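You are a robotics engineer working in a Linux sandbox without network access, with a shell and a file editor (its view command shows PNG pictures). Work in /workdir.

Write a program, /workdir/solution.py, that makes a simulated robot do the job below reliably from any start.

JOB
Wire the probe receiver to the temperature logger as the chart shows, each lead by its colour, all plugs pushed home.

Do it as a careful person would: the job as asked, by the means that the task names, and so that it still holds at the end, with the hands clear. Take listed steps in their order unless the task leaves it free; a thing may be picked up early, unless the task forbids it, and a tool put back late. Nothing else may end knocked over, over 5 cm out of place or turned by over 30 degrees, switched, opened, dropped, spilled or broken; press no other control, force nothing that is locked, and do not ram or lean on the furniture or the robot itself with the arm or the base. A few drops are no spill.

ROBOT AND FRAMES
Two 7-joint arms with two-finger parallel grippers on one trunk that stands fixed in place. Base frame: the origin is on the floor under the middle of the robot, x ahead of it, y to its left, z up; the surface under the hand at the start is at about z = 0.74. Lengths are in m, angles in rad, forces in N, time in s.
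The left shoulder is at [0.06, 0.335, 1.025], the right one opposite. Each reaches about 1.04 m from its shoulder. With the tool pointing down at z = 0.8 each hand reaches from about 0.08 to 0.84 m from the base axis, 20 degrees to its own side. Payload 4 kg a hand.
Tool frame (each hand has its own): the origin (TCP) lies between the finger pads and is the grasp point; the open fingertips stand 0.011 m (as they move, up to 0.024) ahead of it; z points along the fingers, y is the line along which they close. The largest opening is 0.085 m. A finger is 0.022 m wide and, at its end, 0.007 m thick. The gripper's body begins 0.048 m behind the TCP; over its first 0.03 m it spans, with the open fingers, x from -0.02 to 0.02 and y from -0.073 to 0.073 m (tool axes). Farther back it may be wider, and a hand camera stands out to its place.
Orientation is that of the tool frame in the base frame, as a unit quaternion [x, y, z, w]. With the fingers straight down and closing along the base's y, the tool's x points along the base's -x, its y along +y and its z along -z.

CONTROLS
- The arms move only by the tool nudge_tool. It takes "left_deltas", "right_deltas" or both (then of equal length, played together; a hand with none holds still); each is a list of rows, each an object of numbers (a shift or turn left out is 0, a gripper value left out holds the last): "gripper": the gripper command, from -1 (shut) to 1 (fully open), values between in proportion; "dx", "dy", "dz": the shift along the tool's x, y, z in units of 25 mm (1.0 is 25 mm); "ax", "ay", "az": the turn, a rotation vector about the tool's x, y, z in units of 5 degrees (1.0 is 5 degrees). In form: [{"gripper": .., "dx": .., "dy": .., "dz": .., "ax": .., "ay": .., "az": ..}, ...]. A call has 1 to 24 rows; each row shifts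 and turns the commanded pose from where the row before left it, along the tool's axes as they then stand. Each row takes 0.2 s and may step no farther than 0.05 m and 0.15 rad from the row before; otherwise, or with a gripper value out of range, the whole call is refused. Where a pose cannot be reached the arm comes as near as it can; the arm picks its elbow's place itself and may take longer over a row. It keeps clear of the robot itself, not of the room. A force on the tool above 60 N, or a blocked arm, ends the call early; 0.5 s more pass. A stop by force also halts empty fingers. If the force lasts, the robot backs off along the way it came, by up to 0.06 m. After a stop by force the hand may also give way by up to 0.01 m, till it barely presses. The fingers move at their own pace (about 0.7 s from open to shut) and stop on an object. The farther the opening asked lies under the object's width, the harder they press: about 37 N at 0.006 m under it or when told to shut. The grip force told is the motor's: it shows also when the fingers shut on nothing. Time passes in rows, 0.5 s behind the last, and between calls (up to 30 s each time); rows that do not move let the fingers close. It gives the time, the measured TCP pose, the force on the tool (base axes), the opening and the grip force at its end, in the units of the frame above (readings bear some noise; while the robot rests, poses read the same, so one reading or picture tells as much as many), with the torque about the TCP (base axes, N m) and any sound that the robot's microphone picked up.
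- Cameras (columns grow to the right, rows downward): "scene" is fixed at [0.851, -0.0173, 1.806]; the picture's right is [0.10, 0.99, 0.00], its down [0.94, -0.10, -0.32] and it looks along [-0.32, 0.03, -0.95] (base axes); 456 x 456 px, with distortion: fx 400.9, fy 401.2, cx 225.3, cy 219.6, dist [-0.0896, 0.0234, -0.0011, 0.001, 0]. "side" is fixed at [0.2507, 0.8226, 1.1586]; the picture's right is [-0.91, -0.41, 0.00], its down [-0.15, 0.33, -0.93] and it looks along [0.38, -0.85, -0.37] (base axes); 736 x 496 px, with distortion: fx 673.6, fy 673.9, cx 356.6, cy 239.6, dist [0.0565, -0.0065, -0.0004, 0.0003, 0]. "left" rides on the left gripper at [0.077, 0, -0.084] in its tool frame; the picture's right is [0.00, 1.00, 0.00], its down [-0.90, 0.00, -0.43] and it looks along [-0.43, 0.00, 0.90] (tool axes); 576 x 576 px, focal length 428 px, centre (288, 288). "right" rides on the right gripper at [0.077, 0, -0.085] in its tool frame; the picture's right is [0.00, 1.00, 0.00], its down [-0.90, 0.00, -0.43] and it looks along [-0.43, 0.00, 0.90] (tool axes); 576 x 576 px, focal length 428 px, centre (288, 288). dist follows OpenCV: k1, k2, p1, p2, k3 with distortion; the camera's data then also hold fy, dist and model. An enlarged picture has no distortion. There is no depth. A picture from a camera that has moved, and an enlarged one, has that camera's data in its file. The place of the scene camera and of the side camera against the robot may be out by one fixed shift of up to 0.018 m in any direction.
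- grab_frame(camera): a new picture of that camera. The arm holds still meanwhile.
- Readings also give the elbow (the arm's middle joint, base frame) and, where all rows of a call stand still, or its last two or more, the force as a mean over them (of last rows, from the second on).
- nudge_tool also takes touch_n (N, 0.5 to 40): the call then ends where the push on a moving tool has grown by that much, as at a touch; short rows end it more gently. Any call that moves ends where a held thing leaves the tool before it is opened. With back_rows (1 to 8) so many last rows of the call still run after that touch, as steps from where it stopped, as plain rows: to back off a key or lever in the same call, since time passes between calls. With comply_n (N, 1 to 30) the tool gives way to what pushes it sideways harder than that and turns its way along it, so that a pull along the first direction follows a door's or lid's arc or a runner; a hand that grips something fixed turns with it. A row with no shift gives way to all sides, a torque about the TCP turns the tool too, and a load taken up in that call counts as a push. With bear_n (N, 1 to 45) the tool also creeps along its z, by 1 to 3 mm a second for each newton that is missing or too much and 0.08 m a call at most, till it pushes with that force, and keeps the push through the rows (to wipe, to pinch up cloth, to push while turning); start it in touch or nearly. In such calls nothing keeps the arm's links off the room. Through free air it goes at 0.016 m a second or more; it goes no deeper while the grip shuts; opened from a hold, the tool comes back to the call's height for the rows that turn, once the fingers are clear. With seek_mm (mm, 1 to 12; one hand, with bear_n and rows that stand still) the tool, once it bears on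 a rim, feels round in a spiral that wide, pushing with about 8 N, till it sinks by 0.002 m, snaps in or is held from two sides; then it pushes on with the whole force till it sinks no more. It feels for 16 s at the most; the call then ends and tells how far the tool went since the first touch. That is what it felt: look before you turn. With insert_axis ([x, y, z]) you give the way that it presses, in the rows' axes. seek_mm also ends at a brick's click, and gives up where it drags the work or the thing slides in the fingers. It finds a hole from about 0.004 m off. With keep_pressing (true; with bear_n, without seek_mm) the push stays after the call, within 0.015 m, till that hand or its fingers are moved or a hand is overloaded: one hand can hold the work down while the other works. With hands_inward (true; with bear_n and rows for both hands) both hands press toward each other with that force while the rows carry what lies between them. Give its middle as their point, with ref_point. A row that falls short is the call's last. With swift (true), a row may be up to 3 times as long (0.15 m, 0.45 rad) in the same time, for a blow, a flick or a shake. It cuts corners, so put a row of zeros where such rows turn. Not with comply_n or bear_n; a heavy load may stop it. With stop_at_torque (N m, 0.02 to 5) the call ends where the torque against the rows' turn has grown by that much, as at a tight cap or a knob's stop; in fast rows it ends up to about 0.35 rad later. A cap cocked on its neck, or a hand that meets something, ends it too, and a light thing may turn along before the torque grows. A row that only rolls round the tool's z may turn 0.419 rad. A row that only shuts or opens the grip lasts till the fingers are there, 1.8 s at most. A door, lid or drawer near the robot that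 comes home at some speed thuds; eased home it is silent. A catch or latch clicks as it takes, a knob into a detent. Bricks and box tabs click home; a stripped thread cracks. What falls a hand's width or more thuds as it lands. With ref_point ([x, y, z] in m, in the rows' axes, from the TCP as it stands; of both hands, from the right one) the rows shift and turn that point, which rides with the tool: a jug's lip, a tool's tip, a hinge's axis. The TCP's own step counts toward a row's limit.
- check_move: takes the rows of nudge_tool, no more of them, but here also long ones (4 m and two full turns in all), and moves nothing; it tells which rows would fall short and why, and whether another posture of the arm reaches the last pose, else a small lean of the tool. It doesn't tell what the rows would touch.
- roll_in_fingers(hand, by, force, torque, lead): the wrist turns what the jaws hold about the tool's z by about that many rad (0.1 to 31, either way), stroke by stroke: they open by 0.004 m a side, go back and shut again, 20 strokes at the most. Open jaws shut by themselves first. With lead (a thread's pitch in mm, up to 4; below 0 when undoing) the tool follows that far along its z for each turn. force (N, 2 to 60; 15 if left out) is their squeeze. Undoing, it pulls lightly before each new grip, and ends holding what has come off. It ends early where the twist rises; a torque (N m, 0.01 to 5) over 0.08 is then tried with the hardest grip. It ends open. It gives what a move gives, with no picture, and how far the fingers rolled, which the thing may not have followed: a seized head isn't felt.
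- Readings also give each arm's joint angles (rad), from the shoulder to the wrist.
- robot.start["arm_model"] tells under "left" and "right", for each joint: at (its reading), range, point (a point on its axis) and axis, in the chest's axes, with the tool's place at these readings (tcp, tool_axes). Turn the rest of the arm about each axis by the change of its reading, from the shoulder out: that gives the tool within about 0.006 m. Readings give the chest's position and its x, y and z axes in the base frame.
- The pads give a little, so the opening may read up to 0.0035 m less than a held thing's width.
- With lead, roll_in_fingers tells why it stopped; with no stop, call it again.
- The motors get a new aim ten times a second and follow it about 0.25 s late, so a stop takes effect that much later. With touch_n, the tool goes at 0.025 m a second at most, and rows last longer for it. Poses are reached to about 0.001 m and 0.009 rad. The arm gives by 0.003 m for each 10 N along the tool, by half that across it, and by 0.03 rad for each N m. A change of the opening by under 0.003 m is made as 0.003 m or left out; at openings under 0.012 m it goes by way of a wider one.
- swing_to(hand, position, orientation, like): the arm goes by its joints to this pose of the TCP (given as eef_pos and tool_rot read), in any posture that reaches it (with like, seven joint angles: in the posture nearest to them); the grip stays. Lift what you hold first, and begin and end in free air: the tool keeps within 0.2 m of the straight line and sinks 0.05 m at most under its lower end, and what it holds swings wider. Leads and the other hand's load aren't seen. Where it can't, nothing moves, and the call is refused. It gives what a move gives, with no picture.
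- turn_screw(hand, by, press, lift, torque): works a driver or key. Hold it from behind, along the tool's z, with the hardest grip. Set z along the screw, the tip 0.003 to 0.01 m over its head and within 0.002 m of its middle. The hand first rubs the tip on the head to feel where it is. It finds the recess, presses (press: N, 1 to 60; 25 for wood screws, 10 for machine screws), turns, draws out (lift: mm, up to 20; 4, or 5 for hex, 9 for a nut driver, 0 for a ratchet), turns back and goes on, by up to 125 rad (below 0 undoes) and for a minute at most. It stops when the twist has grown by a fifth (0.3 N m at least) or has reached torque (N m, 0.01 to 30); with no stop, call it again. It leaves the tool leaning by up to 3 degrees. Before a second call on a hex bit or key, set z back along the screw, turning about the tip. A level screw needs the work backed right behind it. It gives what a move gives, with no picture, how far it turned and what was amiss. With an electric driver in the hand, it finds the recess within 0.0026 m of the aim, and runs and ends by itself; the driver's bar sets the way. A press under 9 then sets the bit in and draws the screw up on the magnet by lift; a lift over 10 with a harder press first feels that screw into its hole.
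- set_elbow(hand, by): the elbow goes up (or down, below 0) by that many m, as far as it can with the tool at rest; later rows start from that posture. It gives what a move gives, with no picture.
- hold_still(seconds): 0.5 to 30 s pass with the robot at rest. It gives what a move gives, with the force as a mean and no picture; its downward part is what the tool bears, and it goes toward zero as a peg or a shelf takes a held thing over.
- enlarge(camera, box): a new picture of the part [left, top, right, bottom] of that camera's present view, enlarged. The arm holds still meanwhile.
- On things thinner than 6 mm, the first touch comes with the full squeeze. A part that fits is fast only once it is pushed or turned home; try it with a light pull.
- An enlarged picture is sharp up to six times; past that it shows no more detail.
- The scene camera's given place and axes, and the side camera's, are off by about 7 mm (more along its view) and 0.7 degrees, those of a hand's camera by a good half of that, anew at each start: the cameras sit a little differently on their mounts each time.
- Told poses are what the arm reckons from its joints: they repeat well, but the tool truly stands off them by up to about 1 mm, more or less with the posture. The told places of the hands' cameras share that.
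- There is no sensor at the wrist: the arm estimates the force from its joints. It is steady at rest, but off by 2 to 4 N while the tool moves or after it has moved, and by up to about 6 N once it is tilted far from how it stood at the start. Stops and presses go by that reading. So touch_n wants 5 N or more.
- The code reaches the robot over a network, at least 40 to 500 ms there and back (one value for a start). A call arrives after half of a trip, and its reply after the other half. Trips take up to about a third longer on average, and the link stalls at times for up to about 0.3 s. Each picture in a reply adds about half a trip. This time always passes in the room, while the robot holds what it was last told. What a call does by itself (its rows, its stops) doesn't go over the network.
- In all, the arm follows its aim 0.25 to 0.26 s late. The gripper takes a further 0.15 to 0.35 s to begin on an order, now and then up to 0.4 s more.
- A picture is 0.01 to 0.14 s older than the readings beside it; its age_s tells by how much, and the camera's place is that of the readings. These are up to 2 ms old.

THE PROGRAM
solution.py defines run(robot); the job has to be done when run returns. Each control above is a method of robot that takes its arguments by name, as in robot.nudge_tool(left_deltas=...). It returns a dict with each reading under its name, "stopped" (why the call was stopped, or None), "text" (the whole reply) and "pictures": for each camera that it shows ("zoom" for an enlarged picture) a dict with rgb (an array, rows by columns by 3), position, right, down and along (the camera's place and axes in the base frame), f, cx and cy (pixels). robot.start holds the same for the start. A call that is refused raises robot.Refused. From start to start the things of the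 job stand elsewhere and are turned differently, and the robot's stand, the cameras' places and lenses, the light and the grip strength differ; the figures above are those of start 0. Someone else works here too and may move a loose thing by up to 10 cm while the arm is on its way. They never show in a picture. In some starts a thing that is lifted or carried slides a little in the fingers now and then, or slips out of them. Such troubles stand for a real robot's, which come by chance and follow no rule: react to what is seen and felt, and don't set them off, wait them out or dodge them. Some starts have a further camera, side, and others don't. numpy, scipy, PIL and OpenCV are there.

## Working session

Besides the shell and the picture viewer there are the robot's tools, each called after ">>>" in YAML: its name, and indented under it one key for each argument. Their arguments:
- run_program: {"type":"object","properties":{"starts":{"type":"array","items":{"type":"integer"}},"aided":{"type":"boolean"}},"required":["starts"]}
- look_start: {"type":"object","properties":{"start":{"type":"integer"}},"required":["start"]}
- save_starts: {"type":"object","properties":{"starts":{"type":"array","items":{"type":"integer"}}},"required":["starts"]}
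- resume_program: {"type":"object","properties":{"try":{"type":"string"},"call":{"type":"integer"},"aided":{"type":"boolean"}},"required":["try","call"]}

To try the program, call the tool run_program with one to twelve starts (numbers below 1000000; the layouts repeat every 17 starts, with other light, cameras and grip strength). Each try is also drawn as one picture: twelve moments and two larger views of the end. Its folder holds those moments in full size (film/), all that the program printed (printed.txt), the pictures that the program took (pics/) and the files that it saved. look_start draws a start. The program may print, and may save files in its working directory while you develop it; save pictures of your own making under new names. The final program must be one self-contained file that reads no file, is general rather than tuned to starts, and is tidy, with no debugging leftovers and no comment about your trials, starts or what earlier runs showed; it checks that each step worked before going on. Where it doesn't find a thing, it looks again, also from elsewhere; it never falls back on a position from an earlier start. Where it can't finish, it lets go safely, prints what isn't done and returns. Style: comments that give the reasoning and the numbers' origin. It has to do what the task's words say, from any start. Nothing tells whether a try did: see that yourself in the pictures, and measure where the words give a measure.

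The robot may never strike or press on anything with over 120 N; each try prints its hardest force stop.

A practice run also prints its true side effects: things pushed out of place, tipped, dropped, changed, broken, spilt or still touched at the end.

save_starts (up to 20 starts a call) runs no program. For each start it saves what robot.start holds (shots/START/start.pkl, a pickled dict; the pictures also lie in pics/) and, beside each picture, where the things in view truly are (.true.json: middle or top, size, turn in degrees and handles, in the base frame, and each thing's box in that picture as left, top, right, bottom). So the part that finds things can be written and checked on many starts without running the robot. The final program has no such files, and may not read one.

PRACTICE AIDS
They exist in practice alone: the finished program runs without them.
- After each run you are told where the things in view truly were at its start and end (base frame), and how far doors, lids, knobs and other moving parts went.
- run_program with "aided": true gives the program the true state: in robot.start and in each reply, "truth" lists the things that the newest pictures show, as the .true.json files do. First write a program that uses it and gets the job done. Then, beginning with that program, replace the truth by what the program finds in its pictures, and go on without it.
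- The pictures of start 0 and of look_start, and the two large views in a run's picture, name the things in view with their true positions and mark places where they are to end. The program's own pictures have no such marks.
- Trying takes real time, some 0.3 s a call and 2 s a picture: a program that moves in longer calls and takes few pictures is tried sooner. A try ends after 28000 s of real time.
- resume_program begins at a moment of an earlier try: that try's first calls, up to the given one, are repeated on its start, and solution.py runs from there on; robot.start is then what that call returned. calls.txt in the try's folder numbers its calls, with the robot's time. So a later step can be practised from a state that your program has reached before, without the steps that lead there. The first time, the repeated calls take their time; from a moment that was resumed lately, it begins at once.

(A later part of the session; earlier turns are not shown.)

```bash
cd /workdir && cp final.py solution.py && cp final.py final_056.py && rm -rf src_old056 && cp -r src src_old056 && awk '{print length}' final.py | sort -n | tail -3 && sed -n 1,470p final.py
```

```text
119
119
120
"""Wires the probe receiver to the temperature logger as the chart behind them shows.

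The hands' cameras first measure both rows of sockets and read the chart. Then, lead by lead: one hand picks up a
plug and lets the lead hang, the other takes the free plug, both pins are set into their sockets, and the plugs are
pushed home and looked at. Every step is checked by sight or touch, and one that fails is undone and tried again.

Lengths are in metres and in the base frame, headings in degrees. A pose is (position, axes as columns).
"""
from collections import namedtuple
from itertools import product

import cv2
import numpy as np
from scipy.linalg import block_diag
from scipy.optimize import least_squares, linear_sum_assignment
from scipy.spatial.transform import Rotation

UP = np.array([0.0, 0.0, 1.0])
HANDS = ("left", "right")
OTHER = {"left": "right", "right": "left"}
SIDE = {"left": 1.0, "right": -1.0}

# From the robot's description.
TABLE_Z = 0.74
WIDE_OPEN = 0.085
CAMERA_AT = np.array([0.077, 0.0, -0.084])  # a hand's camera, in the tool's frame
CAMERA_AXES = np.array([[0, 1, 0], [-0.903, 0, -0.43], [-0.43, 0, 0.903]]).T
FOCAL, PICTURE = 428, 576  # its focal length and its picture's side, in pixels

# The boxes' measured build. Their places, and which socket is which, are found anew each time.
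BOX_HEIGHT = 0.041
SOCKETS, PITCH, RING_RADIUS = 7, 0.038, 0.009


# ---------------------------------------------------------------- geometry and pictures

def unit(v):
    v = np.asarray(v, float)
    return v / np.linalg.norm(v)


def heading(degrees):
    a = np.radians(degrees)
    return np.array([np.cos(a), np.sin(a), 0.0])


def azimuth(v):
    return float(np.degrees(np.arctan2(v[1], v[0])))


def wrap(degrees, about=0.0):
    return (degrees - about + 180.0) % 360.0 - 180.0 + about


def turn(rotvec):
    return Rotation.from_rotvec(rotvec).as_matrix()


def rotvec(matrix):
    return Rotation.from_matrix(matrix).as_rotvec()


def tool_axes(yaw, lean=0.0):
    """Fingers down with the camera toward `yaw`; `lean` lays the wrist over to that side."""
    side, a = heading(yaw), np.radians(lean)
    z = -UP * np.cos(a) - side * np.sin(a)
    x = side * np.cos(a) - UP * np.sin(a)
    return np.column_stack([x, np.cross(z, x), z])


class Camera:
    """What is learnt about a hand's camera: its colour gain and its mounting error (shift, then turn)."""

    def __init__(self, picture):
        # The picture is one whose middle, above the fingers, is mostly the grey table; that is scaled to 110.
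        self.gain = 110 / np.maximum(np.median(picture["rgb"][100:380, 140:436].reshape(-1, 3), 0), 1)
        self.mount = np.zeros(6)


class View:
    """A picture, freed of its camera's colour cast, with the pinhole model that goes with it."""

    def __init__(self, picture, camera):
        self.camera = camera
        self.rgb = (picture["rgb"] * camera.gain).astype(np.float32)
        self.size = np.array(self.rgb.shape[1::-1])
        # The told centre counts from the picture's corner, OpenCV from the first pixel's middle.
        f, cx, cy = picture["f"], picture["cx"] - 0.5, picture["cy"] - 0.5
        self.K = np.array([[f, 0, cx], [0, f, cy], [0, 0, 1]])
        # The told axes are rounded; the nearest true rotation stands in for them.
        u, _, vt = np.linalg.svd(np.column_stack([picture[k] for k in ("right", "down", "along")]))
        self.told = np.asarray(picture["position"], float), u @ vt
        self.blurred = {}
        self.correct()

    def correct(self):
        """Applies the camera's mounting error, as it is known by now."""
        position, axes = self.told
        self.position = position + axes @ self.camera.mount[:3]
        self.axes = axes @ turn(self.camera.mount[3:])

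    def smoothed(self, step):
        """The picture smoothed for sampling every `step` pixels, and the step in colour that its grain still makes."""
        level = max(0, int(round(2 * np.log2(2 * step))))
        if level not in self.blurred:
            image = cv2.GaussianBlur(self.rgb, (0, 0), 0.5 * 2 ** (level / 2))
            coarse = image[::2 + level, ::2 + level]
            # Second differences leave smooth shading out; they are root three times as noisy as first ones.
            # Their 30th percentile is free of edges, and is 0.77 of the mean size of noise in three colours.
            rough = np.linalg.norm(np.diff(coarse, 2, axis=1), axis=-1)
            self.blurred[level] = image, np.percentile(rough, 30) / 0.77 / np.sqrt(3)
        return self.blurred[level]

    def project(self, points):
        c = (np.asarray(points) - self.position) @ self.axes @ self.K.T
        return c[..., :2] / np.maximum(c[..., 2:], 1e-3)

    def ray(self, pixels):
        pixels = np.asarray(pixels, float)
        d = np.concatenate([pixels, np.ones(pixels.shape[:-1] + (1,))], -1)
        d = d @ np.linalg.inv(self.K).T @ self.axes.T
        return d / np.linalg.norm(d, axis=-1, keepdims=True)

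    def at_height(self, pixels, z):
        d = self.ray(pixels)
        return self.position + d * (z - self.position[2]) / d[..., 2:]

    def flatten(self, origin, across, down, size, image=None):
        """Redraws the plane whose pixel (column, row) lies at origin + column*across + row*down: (image, in view)."""
        H = self.K @ self.axes.T @ np.column_stack([across, down, origin - self.position])
        flags = cv2.INTER_LINEAR | cv2.WARP_INVERSE_MAP
        flat = cv2.warpPerspective(self.rgb if image is None else image, H, size, flags=flags)
        seen = cv2.warpPerspective(np.full(self.rgb.shape[:2], 255, np.uint8), H, size, flags=flags) == 255
        columns, rows = np.arange(size[0]), np.arange(size[1])[:, None]
        return flat, seen & (H[2, 0] * columns + H[2, 1] * rows + H[2, 2] > 0)


class Plan:
    """A level rectangle seen from above, upright for the robot: x runs up, y to the left."""

    def __init__(self, low, high, z, step):
        self.origin = np.array([high[0], high[1], z])
        self.across, self.down = np.array([0, -step, 0.0]), np.array([-step, 0, 0.0])
        self.size = int((high[1] - low[1]) / step) + 1, int((high[0] - low[0]) / step) + 1
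        self.step = step

    def draw(self, view, image=None):
        return view.flatten(self.origin, self.across, self.down, self.size, image)

    def place(self, pixels):
        pixels = np.asarray(pixels, float)
        return self.origin + pixels[..., :1] * self.across + pixels[..., 1:] * self.down


def sample(image, pixels):
    """Bilinear samples of an image at an array of (column, row)."""
    flat = np.asarray(pixels, np.float32).reshape(-1, 2)
    count = len(flat)
    # remap takes no side longer than 32767, so the list is folded.
    flat = np.concatenate([flat, np.zeros((-count % 1024, 2), np.float32)]).reshape(-1, 1024, 2)
    got = cv2.remap(image, flat, None, cv2.INTER_LINEAR, borderMode=cv2.BORDER_REPLICATE)
    return got.reshape((-1,) + image.shape[2:])[:count].reshape(np.shape(pixels)[:-1] + image.shape[2:])


def grey(rgb):
    return rgb.astype(np.float32).mean(-1)


def peaks(score, least, spacing):
    """(column, row) of the local maxima of a score map, the best first."""
    top = cv2.dilate(score, np.ones((spacing, spacing), np.uint8))
    rows, columns = np.nonzero((score >= top) & (score > least))
    return np.column_stack([columns, rows])[np.argsort(-score[rows, columns])]


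# ---------------------------------------------------------------- sockets

# The corners of each box's top, as (ahead, left) from the middle of its row of sockets.
OUTLINE = {"receiver": np.array([[-0.043, -0.143], [0.050, 0.143]]),
           "logger": np.array([[-0.071, -0.143], [0.022, 0.143]])}
PRINT_STEP = 0.0015  # fine enough for the labels' strokes
Ring = namedtuple("Ring", "box view pixel place")


def fit_ring(image, centre, radius, sign):
    """Fits a circle to the rim of a socket's ring; None if too little of it is there."""
    angles = np.linspace(0, 2 * np.pi, 48, endpoint=False)
    spokes = np.column_stack([np.cos(angles), np.sin(angles)])
    radii = radius * np.linspace(0.72, 1.28, 29)
    # The rim is the strongest step along each spoke. Two thirds of the spokes have to agree, so a cord may cross it.
    for _ in range(2):
        profile = sample(image, centre + spokes[:, None] * radii[:, None])
        step = sign * (profile[:, :-2] - profile[:, 2:])
        weight = np.maximum(step - 0.5 * step.max(1, keepdims=True), 0) + 1e-9
        rim = centre + spokes * ((weight @ radii[1:-1]) / weight.sum(1))[:, None]
        clear = step.max(1) > 0.3 * np.median(step.max(1))
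        good = clear
        for limit in (0.15, 0.08, 0.05):
            if good.sum() < 30:
                return None
            a = np.column_stack([2 * rim, np.ones(len(rim))])
            x, y, c = np.linalg.lstsq(a[good], (rim[good] ** 2).sum(1), rcond=None)[0]
            centre, found = np.array([x, y]), np.sqrt(c + x * x + y * y)
            good = clear & (abs(np.linalg.norm(rim - centre, axis=1) - found) < limit * radius)
    return (centre, found) if good.sum() >= 32 and abs(found / radius - 1) < 0.14 else None


def find_rings(view, low, high, z):
    """Free sockets in a rectangle: a grey ring, lighter than the logger and darker than the receiver."""
    plan = Plan(low, high, z, 0.0007)  # what a pixel covers from 0.3 m
    flat, seen = plan.draw(view)
    image = cv2.GaussianBlur(grey(flat), (0, 0), 0.7)
    radius = RING_RADIUS / plan.step
    half = int(1.25 * radius)
    r = np.hypot(*np.mgrid[-half:half + 1, -half:half + 1]) / radius
    inside = cv2.erode(seen.astype(np.uint8), np.ones((2 * half + 1,) * 2, np.uint8))[half:-half, half:-half]
    rings = []
    # The template holds the greys of the hole and the box's top, as shares of the ring's own.
    for box, sign, around in (("logger", 1, 0.3), ("receiver", -1, 1.9)):
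        template = np.where(r < 0.22, 0.3, np.where(r < 1, 1.0, around)).astype(np.float32)
        score = cv2.matchTemplate(image, cv2.GaussianBlur(template, (0, 0), 1.0), cv2.TM_CCOEFF_NORMED)
        for peak in peaks(score * inside, 0.55, int(2 * radius))[:20]:
            ring = fit_ring(image, peak + float(half), radius, sign)
            if ring is None:
                continue
            # Print may be round too, but it lacks the even face that differs from both the top and the hole.
            patch = cv2.getRectSubPix(image, (2 * half + 1,) * 2, tuple(ring[0]))
            face, rim = np.median(patch[(r > 0.45) & (r < 0.8)]), np.median(patch[(r > 1.1) & (r < 1.25)])
            if sign * (face - rim) > 0.15 * max(face, rim) and abs(patch[r < 0.25] / face - 1).max() > 0.07:
                place = plan.place(ring[0])
                rings.append(Ring(box, view, view.project(place), place))
    return rings


def ring_front(view, socket, box):
    """A taken socket's place within 0.012 m, by the half of its ring that shows before the plug; or None."""
    plan = Plan(socket[:2] - 0.024, socket[:2] + 0.024, socket[2], 0.0003)
    pixels = plan.step * view.K[0, 0] / np.linalg.norm(socket - view.position)
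    flat, _ = plan.draw(view, view.smoothed(max(0.7, 0.5 * pixels))[0])
    image = cv2.GaussianBlur(np.log(grey(flat) + 10), (0, 0), 1) * (1 if box == "logger" else -1)
    centres = np.stack(np.meshgrid(*(np.arange(40, side - 40) for side in plan.size)), -1)
    # Each spoke votes by its step across the rim; past a ratio of 1.5 in grey, more counts little.
    votes = []
    for angle in azimuth(view.position - socket) + np.linspace(-90, 90, 25):
        spoke = -heading(angle)[1::-1] / plan.step
        inner, outer = (sample(image, centres + (RING_RADIUS + off) * spoke) for off in (-0.0007, 0.0007))
        votes.append(np.tanh((inner - outer) / 0.4))
    _, match, _, pixel = cv2.minMaxLoc(np.mean(votes, 0))
    # Cords and print get up to about half of the votes.
    return plan.place(np.array(pixel) + 40) if match > 0.6 else None


class Row:
    """A box's row of sockets, counted from the robot's left; `yaw` points across it, away from the robot."""

    def __init__(self, x, y, z, yaw):
        self.centre, self.yaw = np.array([x, y, z]), yaw
        self.ahead, self.left = heading(yaw), heading(yaw + 90)
        self.sockets = self.centre + PITCH * ((SOCKETS - 1) / 2 - np.arange(SOCKETS))[:, None] * self.left

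    def nearest(self, place):
        """(number, level distance) of the socket nearest to a place."""
        gaps = np.linalg.norm(self.sockets[:, :2] - place[:2], axis=1)
        return int(gaps.argmin()), gaps.min()

    def local(self, place):
        """A place as (ahead, left, up) from the row's middle."""
        return np.array([self.ahead, self.left, UP]) @ (place - self.centre)

    def clearance(self, place, box):
        """How far a place lies outside the box's outline, seen from above."""
        low, high = OUTLINE[box]
        local = self.local(place)[:2]
        return np.linalg.norm(np.maximum(np.maximum(low - local, local - high), 0))


def whole_row(rings):
    """The row through the most rings, with both its ends among them and one socket missing at most; or None."""
    best, most = None, SOCKETS - 2
    for a in rings:
        for b in rings:
            span = a.place - b.place
            if span[1] > 0 and abs(np.linalg.norm(span) - PITCH * (SOCKETS - 1)) < 0.4 * PITCH:
                row = Row(*(a.place + b.place) / 2, azimuth(span) - 90)
                count = len({k for k, gap in (row.nearest(ring.place) for ring in rings) if gap < 0.008})
                if count > most:
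                    best, most = row, count
    return best


def adjust(rings, rows, cameras):
    """Fits the rows and the cameras' mounting errors to all sightings of the rings; gives the new rows."""
    rings = [(ring, *rows[ring.box].nearest(ring.place)) for ring in rings]
    rings = [(ring, k) for ring, k, gap in rings if gap < 0.4 * PITCH]
    views = {ring.view for ring, _ in rings}
    count = 6 * len(cameras)

    def apply(x):
        for camera, mount in zip(cameras, x[:count].reshape(-1, 6)):
            camera.mount = mount.copy()
        for view in views:
            view.correct()
        return {box: Row(*values) for box, values in zip(rows, x[count:].reshape(-1, 4))}

    def misses(x):
        fitted = apply(x)
        pixels = [ring.view.project(fitted[ring.box].sockets[k]) - ring.pixel for ring, k in rings]
        # A ring is placed to half a pixel; a mount is off by about 4 mm and 0.4 degrees.
        return np.r_[np.ravel(pixels) / 0.5, x[:count] / np.tile([0.004] * 3 + [0.007] * 3, len(cameras))]

    first = np.concatenate([camera.mount for camera in cameras] + [[*r.centre, r.yaw] for r in rows.values()])
    return apply(least_squares(misses, first, loss="soft_l1", x_scale="jac").x)


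def sightings_agree(rings, rows):
    """Whether no view saw a whole row elsewhere; the arm's own error makes for up to 2 mm, and twice that passes."""
    for box, row in rows.items():
        for view in {ring.view for ring in rings}:
            gaps = [row.nearest(view.at_height(ring.pixel, row.centre[2]))[1]
                    for ring in rings if ring.box == box and ring.view is view]
            if len(gaps) > 4 and np.percentile(gaps, 30) > 0.004:
                return False
    return True


def top_print(view, row, box, margin=0.0):
    """The print on a box's top and a margin round it, freed of the lighting; 0 where the view does not reach."""
    low, high = OUTLINE[box] + [[-margin], [margin]]
    corner = row.centre + high[0] * row.ahead + high[1] * row.left
    size = tuple(int(round(length / PRINT_STEP)) for length in (high - low)[::-1])
    flat, seen = view.flatten(corner, -PRINT_STEP * row.left, -PRINT_STEP * row.ahead, size, view.smoothed(0.7)[0])
    # In the logarithm a shadow is an offset, which the blur takes out; clipping keeps cords from outweighing print.
    image = np.log(grey(flat) + 10)
    detail = np.clip(image - cv2.GaussianBlur(image, (0, 0), 3), -0.2, 0.2)
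    return detail * cv2.erode(seen.astype(np.uint8), np.ones((9, 9), np.uint8))


def track_box(views, row, box, known_print):
    """Where a box now stands, by its print, which still tells when plugs fill the sockets: (row, match)."""
    # First over the 0.1 m by which someone may have moved it, then finely.
    for margin, turns in ((0.135, np.arange(-45, 46, 3)), (0.009, np.arange(-2, 2.1, 0.5))):
        fits = []
        for turned in (Row(*row.centre, row.yaw + change) for change in turns):
            image = sum(top_print(view, turned, box, margin) for view in views)
            _, match, _, pixel = cv2.minMaxLoc(cv2.matchTemplate(image + 1e-3, known_print, cv2.TM_CCORR_NORMED))
            left, ahead = margin - PRINT_STEP * np.array(pixel)
            fits.append((Row(*turned.centre + ahead * turned.ahead + left * turned.left, turned.yaw), match))
        row, match = max(fits, key=lambda fit: fit[1])
    return row, match


# ---------------------------------------------------------------- colours

# Hue of each lead and the tolerance round it, in degrees; the warm ones lie close together.
HUES = {"red": (2, 10), "orange": (20, 9), "yellow": (44, 10),
        "green": (130, 25), "blue": (221, 18), "purple": (271, 20)}


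def likeness(rgb, colour):
    """0 to 1 for each pixel: how much it looks like that lead's plastic."""
    rgb = np.asarray(rgb, np.float32)
    hue, saturation, value = cv2.cvtColor(rgb.reshape(-1, 1, 3), cv2.COLOR_RGB2HSV).reshape(-1, 3).T
    # Greys stay under a saturation of 0.18 and plastic is over 0.35; in dark pixels it is mostly grain.
    vivid = np.clip((saturation * value / (value + 12) - 0.18) / 0.17, 0, 1)
    if colour == "white":
        like = (1 - vivid) * np.clip((value - 35) / 25, 0, 1)
    else:
        like = vivid * np.clip(3 - 2.5 * abs(wrap(hue - HUES[colour][0])) / HUES[colour][1], 0, 1)
    return like.reshape(rgb.shape[:-1])


def painted(flat, colour):
    """Which pixels of a picture at 1 mm a pixel show that lead."""
    mask = likeness(flat, colour) > 0.4
    if colour == "white":
        # It has to be lighter than the table as a whole, and than the table just beside a body's width of it.
        light = grey(flat)
        beside = cv2.morphologyEx(light, cv2.MORPH_OPEN, np.ones((17, 17)))
        mask &= light > 1.15 * np.maximum(beside, np.percentile(light, 75))
    return mask


# ---------------------------------------------------------------- plugs

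# A plug's measured build, along its axis from the body's middle: half sizes of the body, the radius of its edges,
# and (place, radius) of the ends of the black boot and of the pin.
BODY = np.array([0.007, 0.007, 0.014])
ROUNDING = 0.003
BOOT = np.array([[-0.014, 0.0045], [-0.022, 0.003]])
PIN = np.array([[0.014, 0.00175], [0.028, 0.00175]])

FAINT = 0.08  # a relative step in colour that is just clear of the pictures' grain
# Shares of the outline that lie on edges: a plug is there if half of it does, and beyond doubt at two thirds.
SEEN, CLEARLY_SEEN = 0.5, 0.65
HOME_GAP = 0.0025  # a plug with less than this under its body is past its snap
# The bands (mm) in which an outline seeks its edges, one after the other.
COARSE, FINE = (3, 2.2, 1.6, 1.2, 0.9, 0.7, 0.5, 0.4), (1.6, 1.2, 0.9, 0.7, 0.5, 0.4, 0.3, 0.25, 0.2)
# The weights of the outline's parts: the shiny pin is faint, the pads hide the sides, a socket hides the pin.
FREE = dict(side=1, end=1, boot=1, pin=0.4, tip=2)
GRIPPED = dict(FREE, side=0, tip=4)
SEATED = dict(FREE, pin=0, tip=0)


class Plug:
    """The middle of a plug's body and its axes; the third axis points along the pin."""

    def __init__(self, centre, axes, score=0.0):
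        self.centre, self.axes, self.score = np.asarray(centre, float), axes, score

    @classmethod
    def along(cls, centre, axis, face):
        axis = unit(axis)
        face = unit(face - axis * (face @ axis))
        return cls(centre, np.column_stack([face, np.cross(axis, face), axis]))

    @property
    def axis(self):
        return self.axes[:, 2]

    @property
    def tip(self):
        return self.centre + PIN[1, 0] * self.axis

    def into(self, pose):
        """The plug in the frame of a tool that stands at that pose; `out_of` is the way back."""
        return Plug(pose[1].T @ (self.centre - pose[0]), pose[1].T @ self.axes, self.score)

    def out_of(self, pose):
        return Plug(pose[0] + pose[1] @ self.centre, pose[1] @ self.axes, self.score)


def plug_skeleton():
    """Points on the lines that the plug's outline keeps a radius from: place, line, side, radius, part."""
    e, inner, rows = np.eye(3), BODY - ROUNDING, []
    for k in range(3):
        for i in (-1, 1):
            for j in (-1, 1):
                side = i * e[k - 1] + j * e[k - 2]
                part, count = ("side", 7) if k == 2 else ("end", 4)
                for t in np.linspace(-0.9, 0.9, count):
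                    rows.append(((side + t * e[k]) * inner, e[k], side, ROUNDING, part))
    for part, ends, shares in (("boot", BOOT, (0.25, 0.45, 0.65, 0.85)), ("pin", PIN, (0.15, 0.35, 0.55, 0.75))):
        for t in shares:
            place, radius = ends[0] + t * (ends[1] - ends[0])
            rows += [(place * e[2], sign * e[2], 0 * e[2], radius, part) for sign in (-1, 1)]
    return [np.array(column) for column in zip(*rows)]


SKELETON = plug_skeleton()


def outline(eye):
    """The visible outline for a camera at `eye` in the plug's frame: points, outward normals and parts."""
    place, line, side, radius, part = SKELETON
    normal = np.cross(line, place - eye)
    normal /= np.linalg.norm(normal, axis=1, keepdims=True)
    normal *= np.where((normal * side).sum(1) < 0, -1, 1)[:, None]
    keep = (normal * side).min(1) > -1e-9
    point, normal, part = (place + radius[:, None] * normal)[keep], normal[keep], part[keep]
    # The body's round corners, the pin's tip, and the boot's foot where it shows against the body.
    toward, across = unit([eye[0], eye[1], 0]), unit([-eye[1], eye[0], 0])
    lengthwise = np.cross(unit(eye), across)
    angles = np.radians([30, 60, 120, 150, 210, 240, 300, 330])[:, None]
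    fan = np.cos(angles) * across + np.sin(angles) * lengthwise
    extras = [(np.sign(n) * (BODY - ROUNDING) + ROUNDING * n, n, "end") for n in fan]
    extras += [((PIN[1, 0] - 0.0002) * UP + 0.0005 * lengthwise, lengthwise, "tip")]
    if eye[2] < -BODY[2]:
        for s in (-0.4, 0, 0.4):
            extras.append((BOOT[0, 0] * UP + BOOT[0, 1] * unit(toward + s * across), lengthwise, "boot"))
    point, normal, part = (np.concatenate([old, new]) for old, new in zip((point, normal, part), zip(*extras)))
```

```bash
cd /workdir && sed -n 470,900p final.py
```

```text
    point, normal, part = (np.concatenate([old, new]) for old, new in zip((point, normal, part), zip(*extras)))
    # The body hides what lies behind it, and the pin or boot that points at the camera hides some of its edge.
    spans = np.sort([(s * (BODY - 1e-4) - point) / (eye - point + 1e-12) for s in (-1, 1)], 0)
    hidden = (spans[0].max(1) < spans[1].min(1)) & (spans[1].min(1) > 0)
    girth = np.where(point[:, 2] > 0, PIN[0, 1], BOOT[0, 1]) + 0.0003
    covered = (abs(point @ across) < girth) & (point[:, 2] * np.sign(eye[2]) > 0) & (abs(eye[2]) > BODY[2])
    # An end's edge that is seen nearly along its length tells nothing.
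    telling = (part != "end") | (abs(normal[:, 2]) > 0.25)
    keep = np.where(np.isin(part, ("side", "end")), ~covered, ~hidden) & telling
    return point[keep], normal[keep], part[keep]


def edge_profiles(view, plug, colour, reach):
    """How strong an edge of the right kind lies at each offset across each point of the outline.

    Gives the points, normals and parts, the offsets, the strengths, and what a pixel covers at the plug.
    """
    point, normal, part = outline(plug.axes.T @ (view.position - plug.centre))
    point, normal = point @ plug.axes.T, normal @ plug.axes.T
    pixel = np.linalg.norm(plug.centre - view.position) / view.K[0, 0]
    step = max(pixel / 2, reach / 14)
    # The colours on the two sides are taken 0.7 mm off, clear of the sheen on the round edges.
    count, off = int(np.ceil(reach / step)), max(4, int(0.0007 / step))
    offsets = step * np.arange(-count - off, count + off + 1)
    along = np.cross(normal, unit(plug.centre - view.position))
    lines = plug.centre + point[:, None] + offsets[:, None] * normal[:, None]
    # Three lines side by side, as far apart as the outline's points allow, average the grain out.
    along *= np.where(part == "side", 0.0009, 0.0003)[:, None]
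    pixels = view.project(lines + np.array([-1, 0, 1])[:, None, None, None] * along[:, None])
    image, grain = view.smoothed(step / pixel)
    rgb = sample(image, pixels).mean(0)
    like = likeness(rgb, colour)

    def at(values, shift):
        return values[:, off + shift:off + shift + 2 * count + 1]

    inner, outer = at(rgb, -off).max(-1), at(rgb, off).max(-1)
    jump = np.square(at(rgb, 2) - at(rgb, -2)).sum(-1)
    edge = np.sqrt(np.maximum(jump - (1.3 * grain) ** 2, 0)) / (np.maximum(inner, outer) + 25)
    # The body's edge has the lead's colour inside and not outside; the boot's has black inside.
    fits = at(like, -off) * (1 if colour == "white" else 1 - 0.9 * at(like, off))
    black = np.clip(2.6 - 3 * inner / (outer + 1), 0, 1)
    edge *= np.select([np.isin(part, ("side", "end"))[:, None], part[:, None] == "boot"], [fits, black], 1.0)
    inside = ((pixels[1, :, count + off] > 2) & (pixels[1, :, count + off] < view.size - 3)).all(1)
    return point, normal, part, offsets[off:-off], edge * inside[:, None], pixel


def fit_plug(views, guess, colour, shifts, turns, reaches=COARSE, parts=FREE):
    """Pulls the plug's outline onto the edges in the views, in ever narrower bands (mm).

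    Each row of `shifts` and `turns` is a direction divided by how far the guess may be off along or about it.
    Each view may see the plug 0.4 mm aside, as an arm stands a little off its readings. The score is the
    share of the outline that ends on an edge.
    """
    centre, axes, slack = guess.centre, guess.axes, np.zeros((len(views), 3))
    prior = block_diag(shifts.T @ shifts, turns.T @ turns, np.eye(slack.size) / (0.0004 if views[1:] else 1e-6) ** 2)
    for reach in np.array(reaches) / 1000:
        matrix = prior.copy()
        vector = prior @ np.r_[guess.centre - centre, rotvec(guess.axes @ axes.T), -slack.ravel()]
        for k, view in enumerate(views):
            shown = Plug(centre + slack[k], axes)
            point, normal, part, offsets, edge, pixel = edge_profiles(view, shown, colour, 2 * reach)
            # Each point is drawn to its strongest near edge; faint and far edges count for little.
            width = max(reach, pixel)
            pull = edge ** 3 * np.exp(-0.5 * (offsets / width) ** 2) + 1e-12
            offset = pull @ offsets / pull.sum(1)
            strength = pull.max(1) ** (1 / 3)
            weight = strength ** 2 / (strength ** 2 + FAINT ** 2) / (1 + (2 * offset / width) ** 2)
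            weight *= np.array([parts[name] for name in part]) / max(0.4 * width, 0.5 * pixel) ** 2
            own_slack = [normal * (j == k) for j in range(len(views))]
            slope = np.column_stack([normal, np.cross(point, normal), *own_slack])
            matrix += slope.T @ (weight[:, None] * slope)
            vector += slope.T @ (weight * offset)
        change = np.linalg.solve(matrix, vector)
        centre, axes, slack = centre + change[:3], turn(change[3:6]) @ axes, slack + change[6:].reshape(-1, 3)
    shares = []
    for view, aside in zip(views, slack):
        *_, part, _, edge, _ = edge_profiles(view, Plug(centre + aside, axes), colour, 0.0002)
        share = edge.max(1) ** 2 / (edge.max(1) ** 2 + FAINT ** 2)
        shares.append(np.average(share, weights=[parts[name] for name in part]))
    return Plug(centre, axes, float(np.mean(shares)))


def plug_spots(flat, seen, colour, step, angles, boot_at):
    """Likely plugs in a picture to scale, the best first: (pixel, direction of the pin in the picture).

    A plug is a smooth patch of its colour between two long edges, with the black boot at one end. The edges
    matter most for the white one, which in the shade is as grey as the table.
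    """
    like, value = likeness(flat, colour) * seen, flat.max(-1)
    near = np.ones((3, 3), np.uint8)
    brightness = 4 * (cv2.dilate(value, near) + 25)[..., None]
    dx, dy = cv2.Sobel(flat, -1, 1, 0) / brightness, cv2.Sobel(flat, -1, 0, 1) / brightness
    half = int(0.026 / step)
    rows, columns = step * np.mgrid[-half:half + 1, -half:half + 1]

    def mean(image, mask):
        return cv2.filter2D(image.astype(np.float32), -1, (mask / mask.sum()).astype(np.float32))

    scores, directions = [], np.column_stack([np.cos(np.radians(angles)), np.sin(np.radians(angles))])
    for c, s in directions:
        along, across = c * columns + s * rows, c * rows - s * columns
        body, boot = abs(along) < 0.6 * boot_at, (abs(along + boot_at) < 0.003) & (abs(across) < 0.0025)
        edge = np.square(np.float32(c) * dy - np.float32(s) * dx).sum(-1)
        edge = edge / (edge + max(FAINT ** 2, 9 * np.median(edge[seen])))
        # Seen askew, the body is a little wider than its 0.014 m.
        sides = [mean(cv2.dilate(edge, near), body & (abs(across - offset) < 0.001)) for offset in (-0.0078, 0.0078)]
        core = body & (abs(across) < 0.0045)
        dark = np.clip(1.6 - 2 * mean(value, boot) / (mean(value, core) + 1), 0, 1)
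        flanks = mean(like, body & (abs(abs(across) - 0.0125) < 0.002)) * (colour != "white")
        shape = (0.5 * sum(sides) + np.minimum(*sides) + 1.5 * dark - flanks) / 3.5
        scores.append(mean(like * (1 - 0.5 * edge), core) * shape)
    # A quarter of the full score passes, since the fit of the outline has the last word.
    best = np.argmax(scores, 0)
    return [(peak, directions[best[peak[1], peak[0]]])
            for peak in peaks(np.max(scores, 0).astype(np.float32), 0.25, 2 * int(0.008 / step) + 1)[:10]]


def fit_lying(view, guess, colour, spread=(0,)):
    """A plug that lies on a face, or that its cord props up: at 22 degrees the pin touches the table.

    The fit starts from the guess shifted by each of `spread`, along and across the plug.
    """
    level, fits = unit(guess.axis * [1, 1, 0]), []
    across, shifts = np.cross(UP, level), np.diag(1 / np.array([0.005, 0.005, 0.001]))
    for tilt, ahead, aside in product(np.radians([0, 11, 22]), spread, spread):
        z = TABLE_Z + BODY[0] * np.cos(tilt) + BODY[2] * np.sin(tilt)
        centre = view.at_height(view.project(guess.centre + ahead * level + aside * across), z)
        start = Plug.along(centre, level * np.cos(tilt) - UP * np.sin(tilt), UP)
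        fits.append(fit_plug([view], start, colour, shifts, np.array([UP / 0.2, start.axis / 0.08, across / 0.05])))
    # Most plugs lie flat, so a propped one has to fit better by a margin.
    return max(fits, key=lambda plug: plug.score + 0.1 * plug.axis[2])


def lying_plugs(view, colour, low, high):
    """The plugs of that colour that lie in a rectangle of the table."""
    # What is seen of a lying plug is about 0.01 m high, and its boot 0.019 m from its middle.
    plan, plugs = Plan(low, high, TABLE_Z + 0.010, 0.0015), []
    flat, seen = plan.draw(view, view.smoothed(0.7)[0])
    for pixel, (c, s) in plug_spots(flat, seen, colour, plan.step, np.arange(0, 360, 15), 0.019):
        guess = Plug.along(plan.place(pixel) - 0.003 * UP, c * plan.across + s * plan.down, UP)
        plugs.append(fit_lying(view, guess, colour))
    return sorted(plugs, key=lambda plug: -plug.score)


def lying_across(view, plug, colour, loose):
    """Which of the loose leads, if any, lies over this plug or close behind it, and would be lifted with it."""
    level, step = unit(plug.axis * [1, 1, 0]), 0.001
    across = np.cross(UP, level)
    image, _ = view.smoothed(0.5 * step * view.K[0, 0] / np.linalg.norm(plug.centre - view.position))
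    flat, _ = view.flatten(plug.centre + 0.012 * level - 0.06 * across, -step * level, step * across, (85, 121), image)
    aside, back = step * np.mgrid[-60:61, -12:73]
    masks = {each: painted(flat, each) for each in (*HUES, "white")}
    # The lead is followed back from its front and over its black boot; a cord on top of it breaks that run.
    # Where two colours blur into each other they pass for a third, so any of them does.
    other = np.any([masks[each] for each in {*HUES, *loose} - {colour}], 0)
    on_plug = (abs(aside) < 0.003) & (back < 0.003 - BOOT[1, 0])
    _, patches = cv2.connectedComponents(np.uint8(masks[colour] | on_plug & ~other))
    run = np.hypot(aside, back + BODY[2]) * (patches == patches[60, 0]) * (patches > 0)
    # A cord that crosses over 0.025 m behind the boot is out of the fingers' reach, and slides off.
    if run.max() > BODY[2] - BOOT[1, 0] + 0.025:
        return None
    at_end = np.hypot(aside - aside.flat[run.argmax()], back - back.flat[run.argmax()]) < 0.008
    areas = {each: (masks[each] & at_end).sum() for each in loose}
    # A cord of 4 mm covers some 50 pixels there; up to 8 may be grain.
    return max((each for each in loose if areas[each] > 8), key=areas.get, default=None)


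def find_hanging(view, colour, expected):
    """The likeliest plug that hangs pin down within 0.07 m of the expected place, by this one view, or None."""
    ray = unit(expected - view.position)
    across, step = unit(np.cross(ray, UP)), 0.001
    down = np.cross(ray, across)
    corner = expected - 0.085 * (across + down)
    image, _ = view.smoothed(0.6 * step * view.K[0, 0] / np.linalg.norm(expected - view.position))
    flat, seen = view.flatten(corner, step * across, step * down, (171, 171), image)
    seen[:25] = seen[-25:] = seen[:, :25] = seen[:, -25:] = False

    def place(pixel):
        return corner + step * (pixel[0] * across + pixel[1] * down)

    def fits(guesses):
        # One view hardly tells depth or roll, so each guess is tried at several of both.
        plugs = [Plug.along(view.position + scale * (spot - view.position), axis, heading(azimuth(ray) + roll))
                 for spot, axis in guesses for scale in (0.9, 1.0, 1.1) for roll in (0, 45)]
        plugs = [fit_plug([view], plug, colour, np.eye(3) / 0.015, np.eye(3) / 0.25) for plug in plugs]
        return [plug for plug in plugs if np.linalg.norm(plug.centre - expected) < 0.07]

    # A dark box behind the plug passes for its boot and draws the spot aside, so upright guesses beside it are
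    # tried too.
    plugs = []
    for pixel, (c, s) in plug_spots(flat, seen, colour, step, np.arange(50, 131, 10), 0.0165)[:3]:
        plugs += fits([(place(pixel), c * abs(down[2]) * across - s * UP)])
        plugs += fits([(place(pixel) + aside * across, -UP) for aside in (-0.004, 0, 0.004)])
    if not any(plug.score > CLEARLY_SEEN for plug in plugs):
        # A kinked cord may tilt it away by some 45 degrees; seen so, end on, it is a mere patch of its colour.
        patch = cv2.GaussianBlur(np.float32(painted(flat, colour)), (0, 0), 5) * seen
        for pixel in peaks(patch, 0.4, 21)[:2]:
            plugs += fits([(place(pixel), heading(azimuth(ray) + away) - UP) for away in range(-80, 81, 20)])
    return max(plugs, key=lambda plug: plug.score, default=None)


def fit_hanging(views, guess, colour):
    """The best fit to all the views, from guesses spread along the first view's ray and round the plug's axis."""
    def best(guesses, reaches):
        fits = [fit_plug(views, each, colour, np.eye(3) / 0.02, np.eye(3) / 0.3, reaches) for each in guesses]
        return max(fits, key=lambda plug: plug.score)

    ray = unit(guess.centre - views[0].position)
    starts = product((-0.016, -0.008, 0, 0.008, 0.016), (guess.axis, guess.axis - UP), (0, 30, 60))
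    rough = best([Plug.along(guess.centre + depth * ray, axis, heading(roll)) for depth, axis, roll in starts],
                 (4,) + COARSE[:5])
    return best([Plug(rough.centre, rough.axes @ turn(np.radians(roll) * UP)) for roll in (0, 22, 45, 68)], FINE)


def fit_held(view, pose, guess, colour):
    """A plug between the pads, in the tool's frame: it can only have slid or turned in the pads' plane."""
    shifts = (pose[1] / [0.006, 0.0007, 0.006]).T
    turns = (pose[1] / [0.03, 0.2, 0.03]).T
    fits = []
    for slide in (-0.005, 0, 0.005):
        for tilt in (-0.2, 0, 0.2):
            start = Plug(guess.centre + slide * guess.axis, turn([0, tilt, 0]) @ guess.axes).out_of(pose)
            fits.append(fit_plug([view], start, colour, shifts, turns, (3, 2.2) + FINE, GRIPPED).into(pose))
    # Print behind the plug can mimic its edges, so a fit that has turned far has to be clearly the better one.
    return max(fits, key=lambda plug: plug.score - 0.25 * np.linalg.norm(plug.axis - guess.axis))


def fit_seated(view, socket, box, colour):
    """A plug that stands in that socket, and the gap under its body; only that and its roll are open."""
    shifts = np.diag(1 / np.array([0.0007, 0.0007, 0.005]))
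    turns = np.diag(1 / np.array([0.02, 0.02, 0.4]))
    # Seen at a slant, an error in the socket's place passes for a gap. So its ring in this very picture goes first.
    ring = ring_front(view, socket, box)
    for place in [socket] if ring is None else [ring, socket]:
        guesses = [Plug.along(place + (BODY[2] + gap) * UP, -UP, heading(roll))
                   for gap in (0, 0.004, 0.008, 0.012) for roll in (0, 30, 60)]
        fits = [fit_plug([view], guess, colour, shifts, turns, (2.2,) + FINE, SEATED) for guess in guesses]
        plug = max(fits, key=lambda plug: plug.score)
        if plug.score > CLEARLY_SEEN:
            break
    return plug, plug.centre[2] - BODY[2] - socket[2]


# ---------------------------------------------------------------- the chart

def glyph(cell):
    """The dark mark in the middle of a cell, stretched to a standard size and normalised; None if there is none."""
    # A mark covers between 3 and 20 percent of its cell, and is a quarter darker than the rest at least.
    paper, ink = np.percentile(cell, [80, 3])
    if ink > 0.75 * paper:
        return None
    darkness = np.clip((paper - cell) / (paper - ink), 0, 1).astype(np.float32)
    _, _, stats, centres = cv2.connectedComponentsWithStats((darkness > 0.5).astype(np.uint8))
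    off_centre = np.linalg.norm(centres / cell.shape[::-1] - 0.5, axis=1)
    left, top, width, height, _ = stats[1 + np.argmax((stats[:, 4] * np.exp(-(off_centre / 0.25) ** 2))[1:])]
    mark = cv2.resize(darkness[top:top + height, left:left + width], (16, 20), interpolation=cv2.INTER_AREA)
    mark = cv2.GaussianBlur(mark, (0, 0), 0.8)
    return (mark - mark.mean()).ravel() / (np.linalg.norm(mark - mark.mean()) + 1e-6)


def socket_labels(view, row, box):
    """The mark beside each socket: dark letters behind the receiver's, light digits before the logger's."""
    # A cell of 0.032 by 0.028 m holds a mark and nothing of its neighbours or the ring.
    step, marks = 0.0005, []
    for socket in row.sockets:
        corner = socket + (0.038 if box == "receiver" else -0.010) * row.ahead + 0.016 * row.left
        cell = grey(view.flatten(corner, -step * row.left, -step * row.ahead, (64, 56))[0])
        marks.append(glyph(cell if box == "receiver" else cell.max() + cell.min() - cell))
    return marks


def chart_icons(image):
    """{colour: (left icon, right icon)}: the pairs of coloured plugs that stand in two columns on paper."""
    # At 1 mm a pixel an icon is over 11 wide, which no cord is, and its partner stands 100 to 220 to its right.
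    pairs = []
    for colour in HUES:
        blobs = cv2.morphologyEx((likeness(image, colour) > 0.5).astype(np.uint8), cv2.MORPH_OPEN, np.ones((11, 11)))
        _, _, stats, centres = cv2.connectedComponentsWithStats(blobs)
        centres = [c for c, s in zip(centres[1:], stats[1:]) if s[4] < 1200]
        pairs += [(colour, np.array([a, b])) for a in centres for b in centres
                  if 100 < b[0] - a[0] < 220 and abs(b[1] - a[1]) < 0.25 * (b[0] - a[0])]
    groups = [{colour: other for colour, other in pairs if abs(other - pair)[:, 0].max() < 25} for _, pair in pairs]
    return max(groups, key=len, default={})


def chart_lines(view, receiver):
    """[(colour, letter, digit)] for the chart's lines. The white line is any line without a coloured icon."""
    # Near enough to size the icons: the chart leans back by 30 degrees, 0.15 m behind the receiver's sockets.
    rise = np.array([np.sin(np.pi / 6), 0, np.cos(np.pi / 6)])
    corner = np.array([receiver.centre[0] + 0.15, receiver.centre[1] + 0.35, TABLE_Z]) + 0.4 * rise
    image = view.flatten(corner, np.array([0, -0.001, 0]), -0.001 * rise, (700, 460))[0]
    icons = chart_icons(image)
    if len(icons) < len(HUES):
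        return []
    heights = np.array([pair[:, 1].mean() for pair in icons.values()])
    gaps = np.diff(np.sort(heights))
    lines = np.r_[0, np.cumsum(np.rint(gaps / np.median(gaps)))][heights.argsort().argsort()].astype(int)
    # Redrawn with lines 60 px apart and the icons at 200 and 500, the letters stand at 128 and the digits at 578.
    grid = np.array([[(200, 120 + 60 * k), (500, 120 + 60 * k)] for k in lines], float)
    warp = cv2.findHomography(np.reshape(list(icons.values()), (-1, 2)), grid.reshape(-1, 2))[0]
    page = cv2.warpPerspective(grey(image), warp, (700, 240 + 60 * lines.max()))
    names = dict(zip(lines, icons))
    blank = [k for k in range(lines.max()) if k not in names] or [-1, lines.max() + 1]
    return [(names.get(k, "white"), *(glyph(page[88 + 60 * k:152 + 60 * k, x - 32:x + 32]) for x in (128, 578)))
            for k in [*names, *blank]]


def read_chart(lines, labels):
    """{colour: {box: socket}} by matching the chart's marks with the boxes' labels; None if it is not clear."""
    colours = sorted({line[0] for line in lines})
    if len(colours) != SOCKETS:
        return None
    wiring = {colour: {} for colour in colours}
    for column, box in enumerate(("receiver", "logger"), 1):
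        match = np.zeros((SOCKETS, SOCKETS))
        for line in lines:
            for marks in labels[box]:
                found = [0 if mark is None or line[column] is None else mark @ line[column] for mark in marks]
                k = colours.index(line[0])
                match[k] = np.maximum(match[k], found)
        # One hidden mark does no harm: it gets the socket that is left over.
        _, sockets = linear_sum_assignment(-match)
        clear = (match.argmax(1) == sockets) & (match.max(1) > 0.75)
        if clear.sum() < SOCKETS - 1:
            return None
        for colour, socket in zip(colours, sockets):
            wiring[colour][box] = int(socket)
    return wiring


# ---------------------------------------------------------------- holds

# The cord leaves a plug along its axis, so the hand has to lean out of its way. At 41 degrees the cord clears
# the gripper's body, and the camera, which is then underneath, still clears the boxes.
LEAN = 41
FINGER_CORNERS = np.array([[-0.011, 0, 0.024], [0.011, 0, 0.024]])  # of the shut fingers, by the description
WRIST = 0.31  # from the TCP back to the wrist's bending joint, by the arm model
SHOULDER = np.array([0.06, 0.335, 1.025])  # the left one
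# Points on the hand's hull with the fingers a third open: tips, links, knuckles, body and camera.
HULL = np.array([(x, side * y, z) for side in (-1, 1) for x, y, z in (
    (-0.011, 0.021, 0.024), (0.011, 0.021, 0.024), (-0.013, 0.035, -0.02), (0.013, 0.035, -0.02),
    (-0.02, 0.062, -0.07), (0.02, 0.062, -0.07), (-0.04, 0.04, -0.14), (0.04, 0.04, -0.14), (0.1, 0.03, -0.08))])


def eye_pose(target, yaw, lean, distance):
    """The tool's pose that puts the target in the middle of its camera's picture."""
    axes = tool_axes(yaw, lean)
    return target - axes @ (CAMERA_AT + distance * CAMERA_AXES[:, 2]), axes


def hold_pose(plug, side, lean=LEAN):
    """The tool on a plug, leaning from its axis toward `side`, with the fingers 5 mm short of its front face."""
    a = plug.axis
    side = unit(side - a * (a @ side))
    c, s = np.cos(np.radians(lean)), np.sin(np.radians(lean))
    x, z = c * side + s * a, c * a - s * side
    back = FINGER_CORNERS[1] @ [s, 0, c] - BODY[2] + 0.005
    # 9 mm off the axis the pads still cover the plug's whole width.
    return plug.centre - back * a + 0.009 * side, np.column_stack([x, np.cross(z, x), z])


def over_table(pose, gap):
    """The pose, raised or lowered until the fingers stand that far above the table."""
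    return shifted(pose, (TABLE_Z + gap - (pose[0] + FINGER_CORNERS @ pose[1].T)[:, 2].min()) * UP)


def pick_pose(plug, crosswise):
    """The tool on a lying plug, just clear of the table: from behind, as it is held for a socket, or crosswise."""
    if crosswise:
        # Upright the hand reaches to x = 0.76; beyond, it leans over a pin that points at the robot.
        lean = np.clip(200 * (plug.centre[0] - 0.72), 0, 35) * min(plug.axis[0], 0)
        return over_table((plug.centre, tool_axes(wrap(2 * azimuth(plug.axis)) / 2, lean)), 0.005)
    pose = hold_pose(Plug.along(plug.centre, plug.axis, UP), UP)
    return max(pose, over_table(pose, 0.0025), key=lambda pose: pose[0][2])


def reach(hand, pose):
    """From a shoulder to its wrist; the arm spans 0.27 to 0.73 m of this."""
    return pose[0] - WRIST * pose[1][:, 2] - SHOULDER * [1, SIDE[hand], 1]


def within_reach(hand, pose):
    """The pose, drawn toward the shoulder if the arm would be nearly straight in it."""
    arm = reach(hand, pose)
    return shifted(pose, -unit(arm) * max(np.linalg.norm(arm) - 0.7, 0))


def lean_of(held):
    """The angle from the fingers to the pin of a held plug."""
    return float(np.degrees(np.arctan2(held.axis[0], held.axis[2])))


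def fit_for_socket(held):
    """Whether the plug can go home in this hold: the fingers clear the box, and the pads reach past its axis."""
    corners = (FINGER_CORNERS - held.centre) @ np.column_stack([held.axis, np.cross([0, 1, 0], held.axis)])
    # 13 degrees more would set the camera on the box, and as much less the gripper's body on the cord.
    # The pads hide part of the outline, so a lower score than SEEN passes.
    gripped = 0.002 < corners[1, 0] < BODY[2] - 0.0005 and corners[0, 1] < 0
    return held.score > 0.4 and abs(lean_of(held) - LEAN) < 13 and gripped


def hanging_pose(held, axes, place):
    """The holder's pose in which the lead's other pin just touches the table at that place."""
    plug = held.out_of((np.zeros(3), axes))
    # Hanging straight, the far pin ends 0.327 m from this boot. The cord's bend from an upright boot to hanging
    # down uses up to 0.045 m of that, and sets the pin 0.04 m aside.
    bend = np.arccos(np.clip(plug.axis[2], -1, 1)) / 2
    out = unit(-plug.axis * [1, 1, 0] + 1e-3 * axes[:, 2] * [1, 1, 0])
    boot = plug.centre + BOOT[1, 0] * plug.axis
    return place - boot - 0.04 * np.sin(bend) * out + (0.327 - 0.045 * (1 - np.cos(bend))) * UP, axes


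def laying_axes(held, yaw):
    """The tool's axes that make a held plug level, with its pin toward `yaw`."""
    return tool_axes(yaw + 180 * (lean_of(held) < 0), abs(lean_of(held)) - 90)


# ---------------------------------------------------------------- the bench

SHIFT = 0.005  # a box seen from afar may seem to have moved by less than this when it has not


class Bench:
    """The rows of sockets, the print on the boxes, what the chart asks for, and the leads wired so far."""

    def __init__(self, rows, prints, wiring):
        self.rows, self.prints, self.wiring = rows, prints, wiring
        self.wired = []

    @property
```

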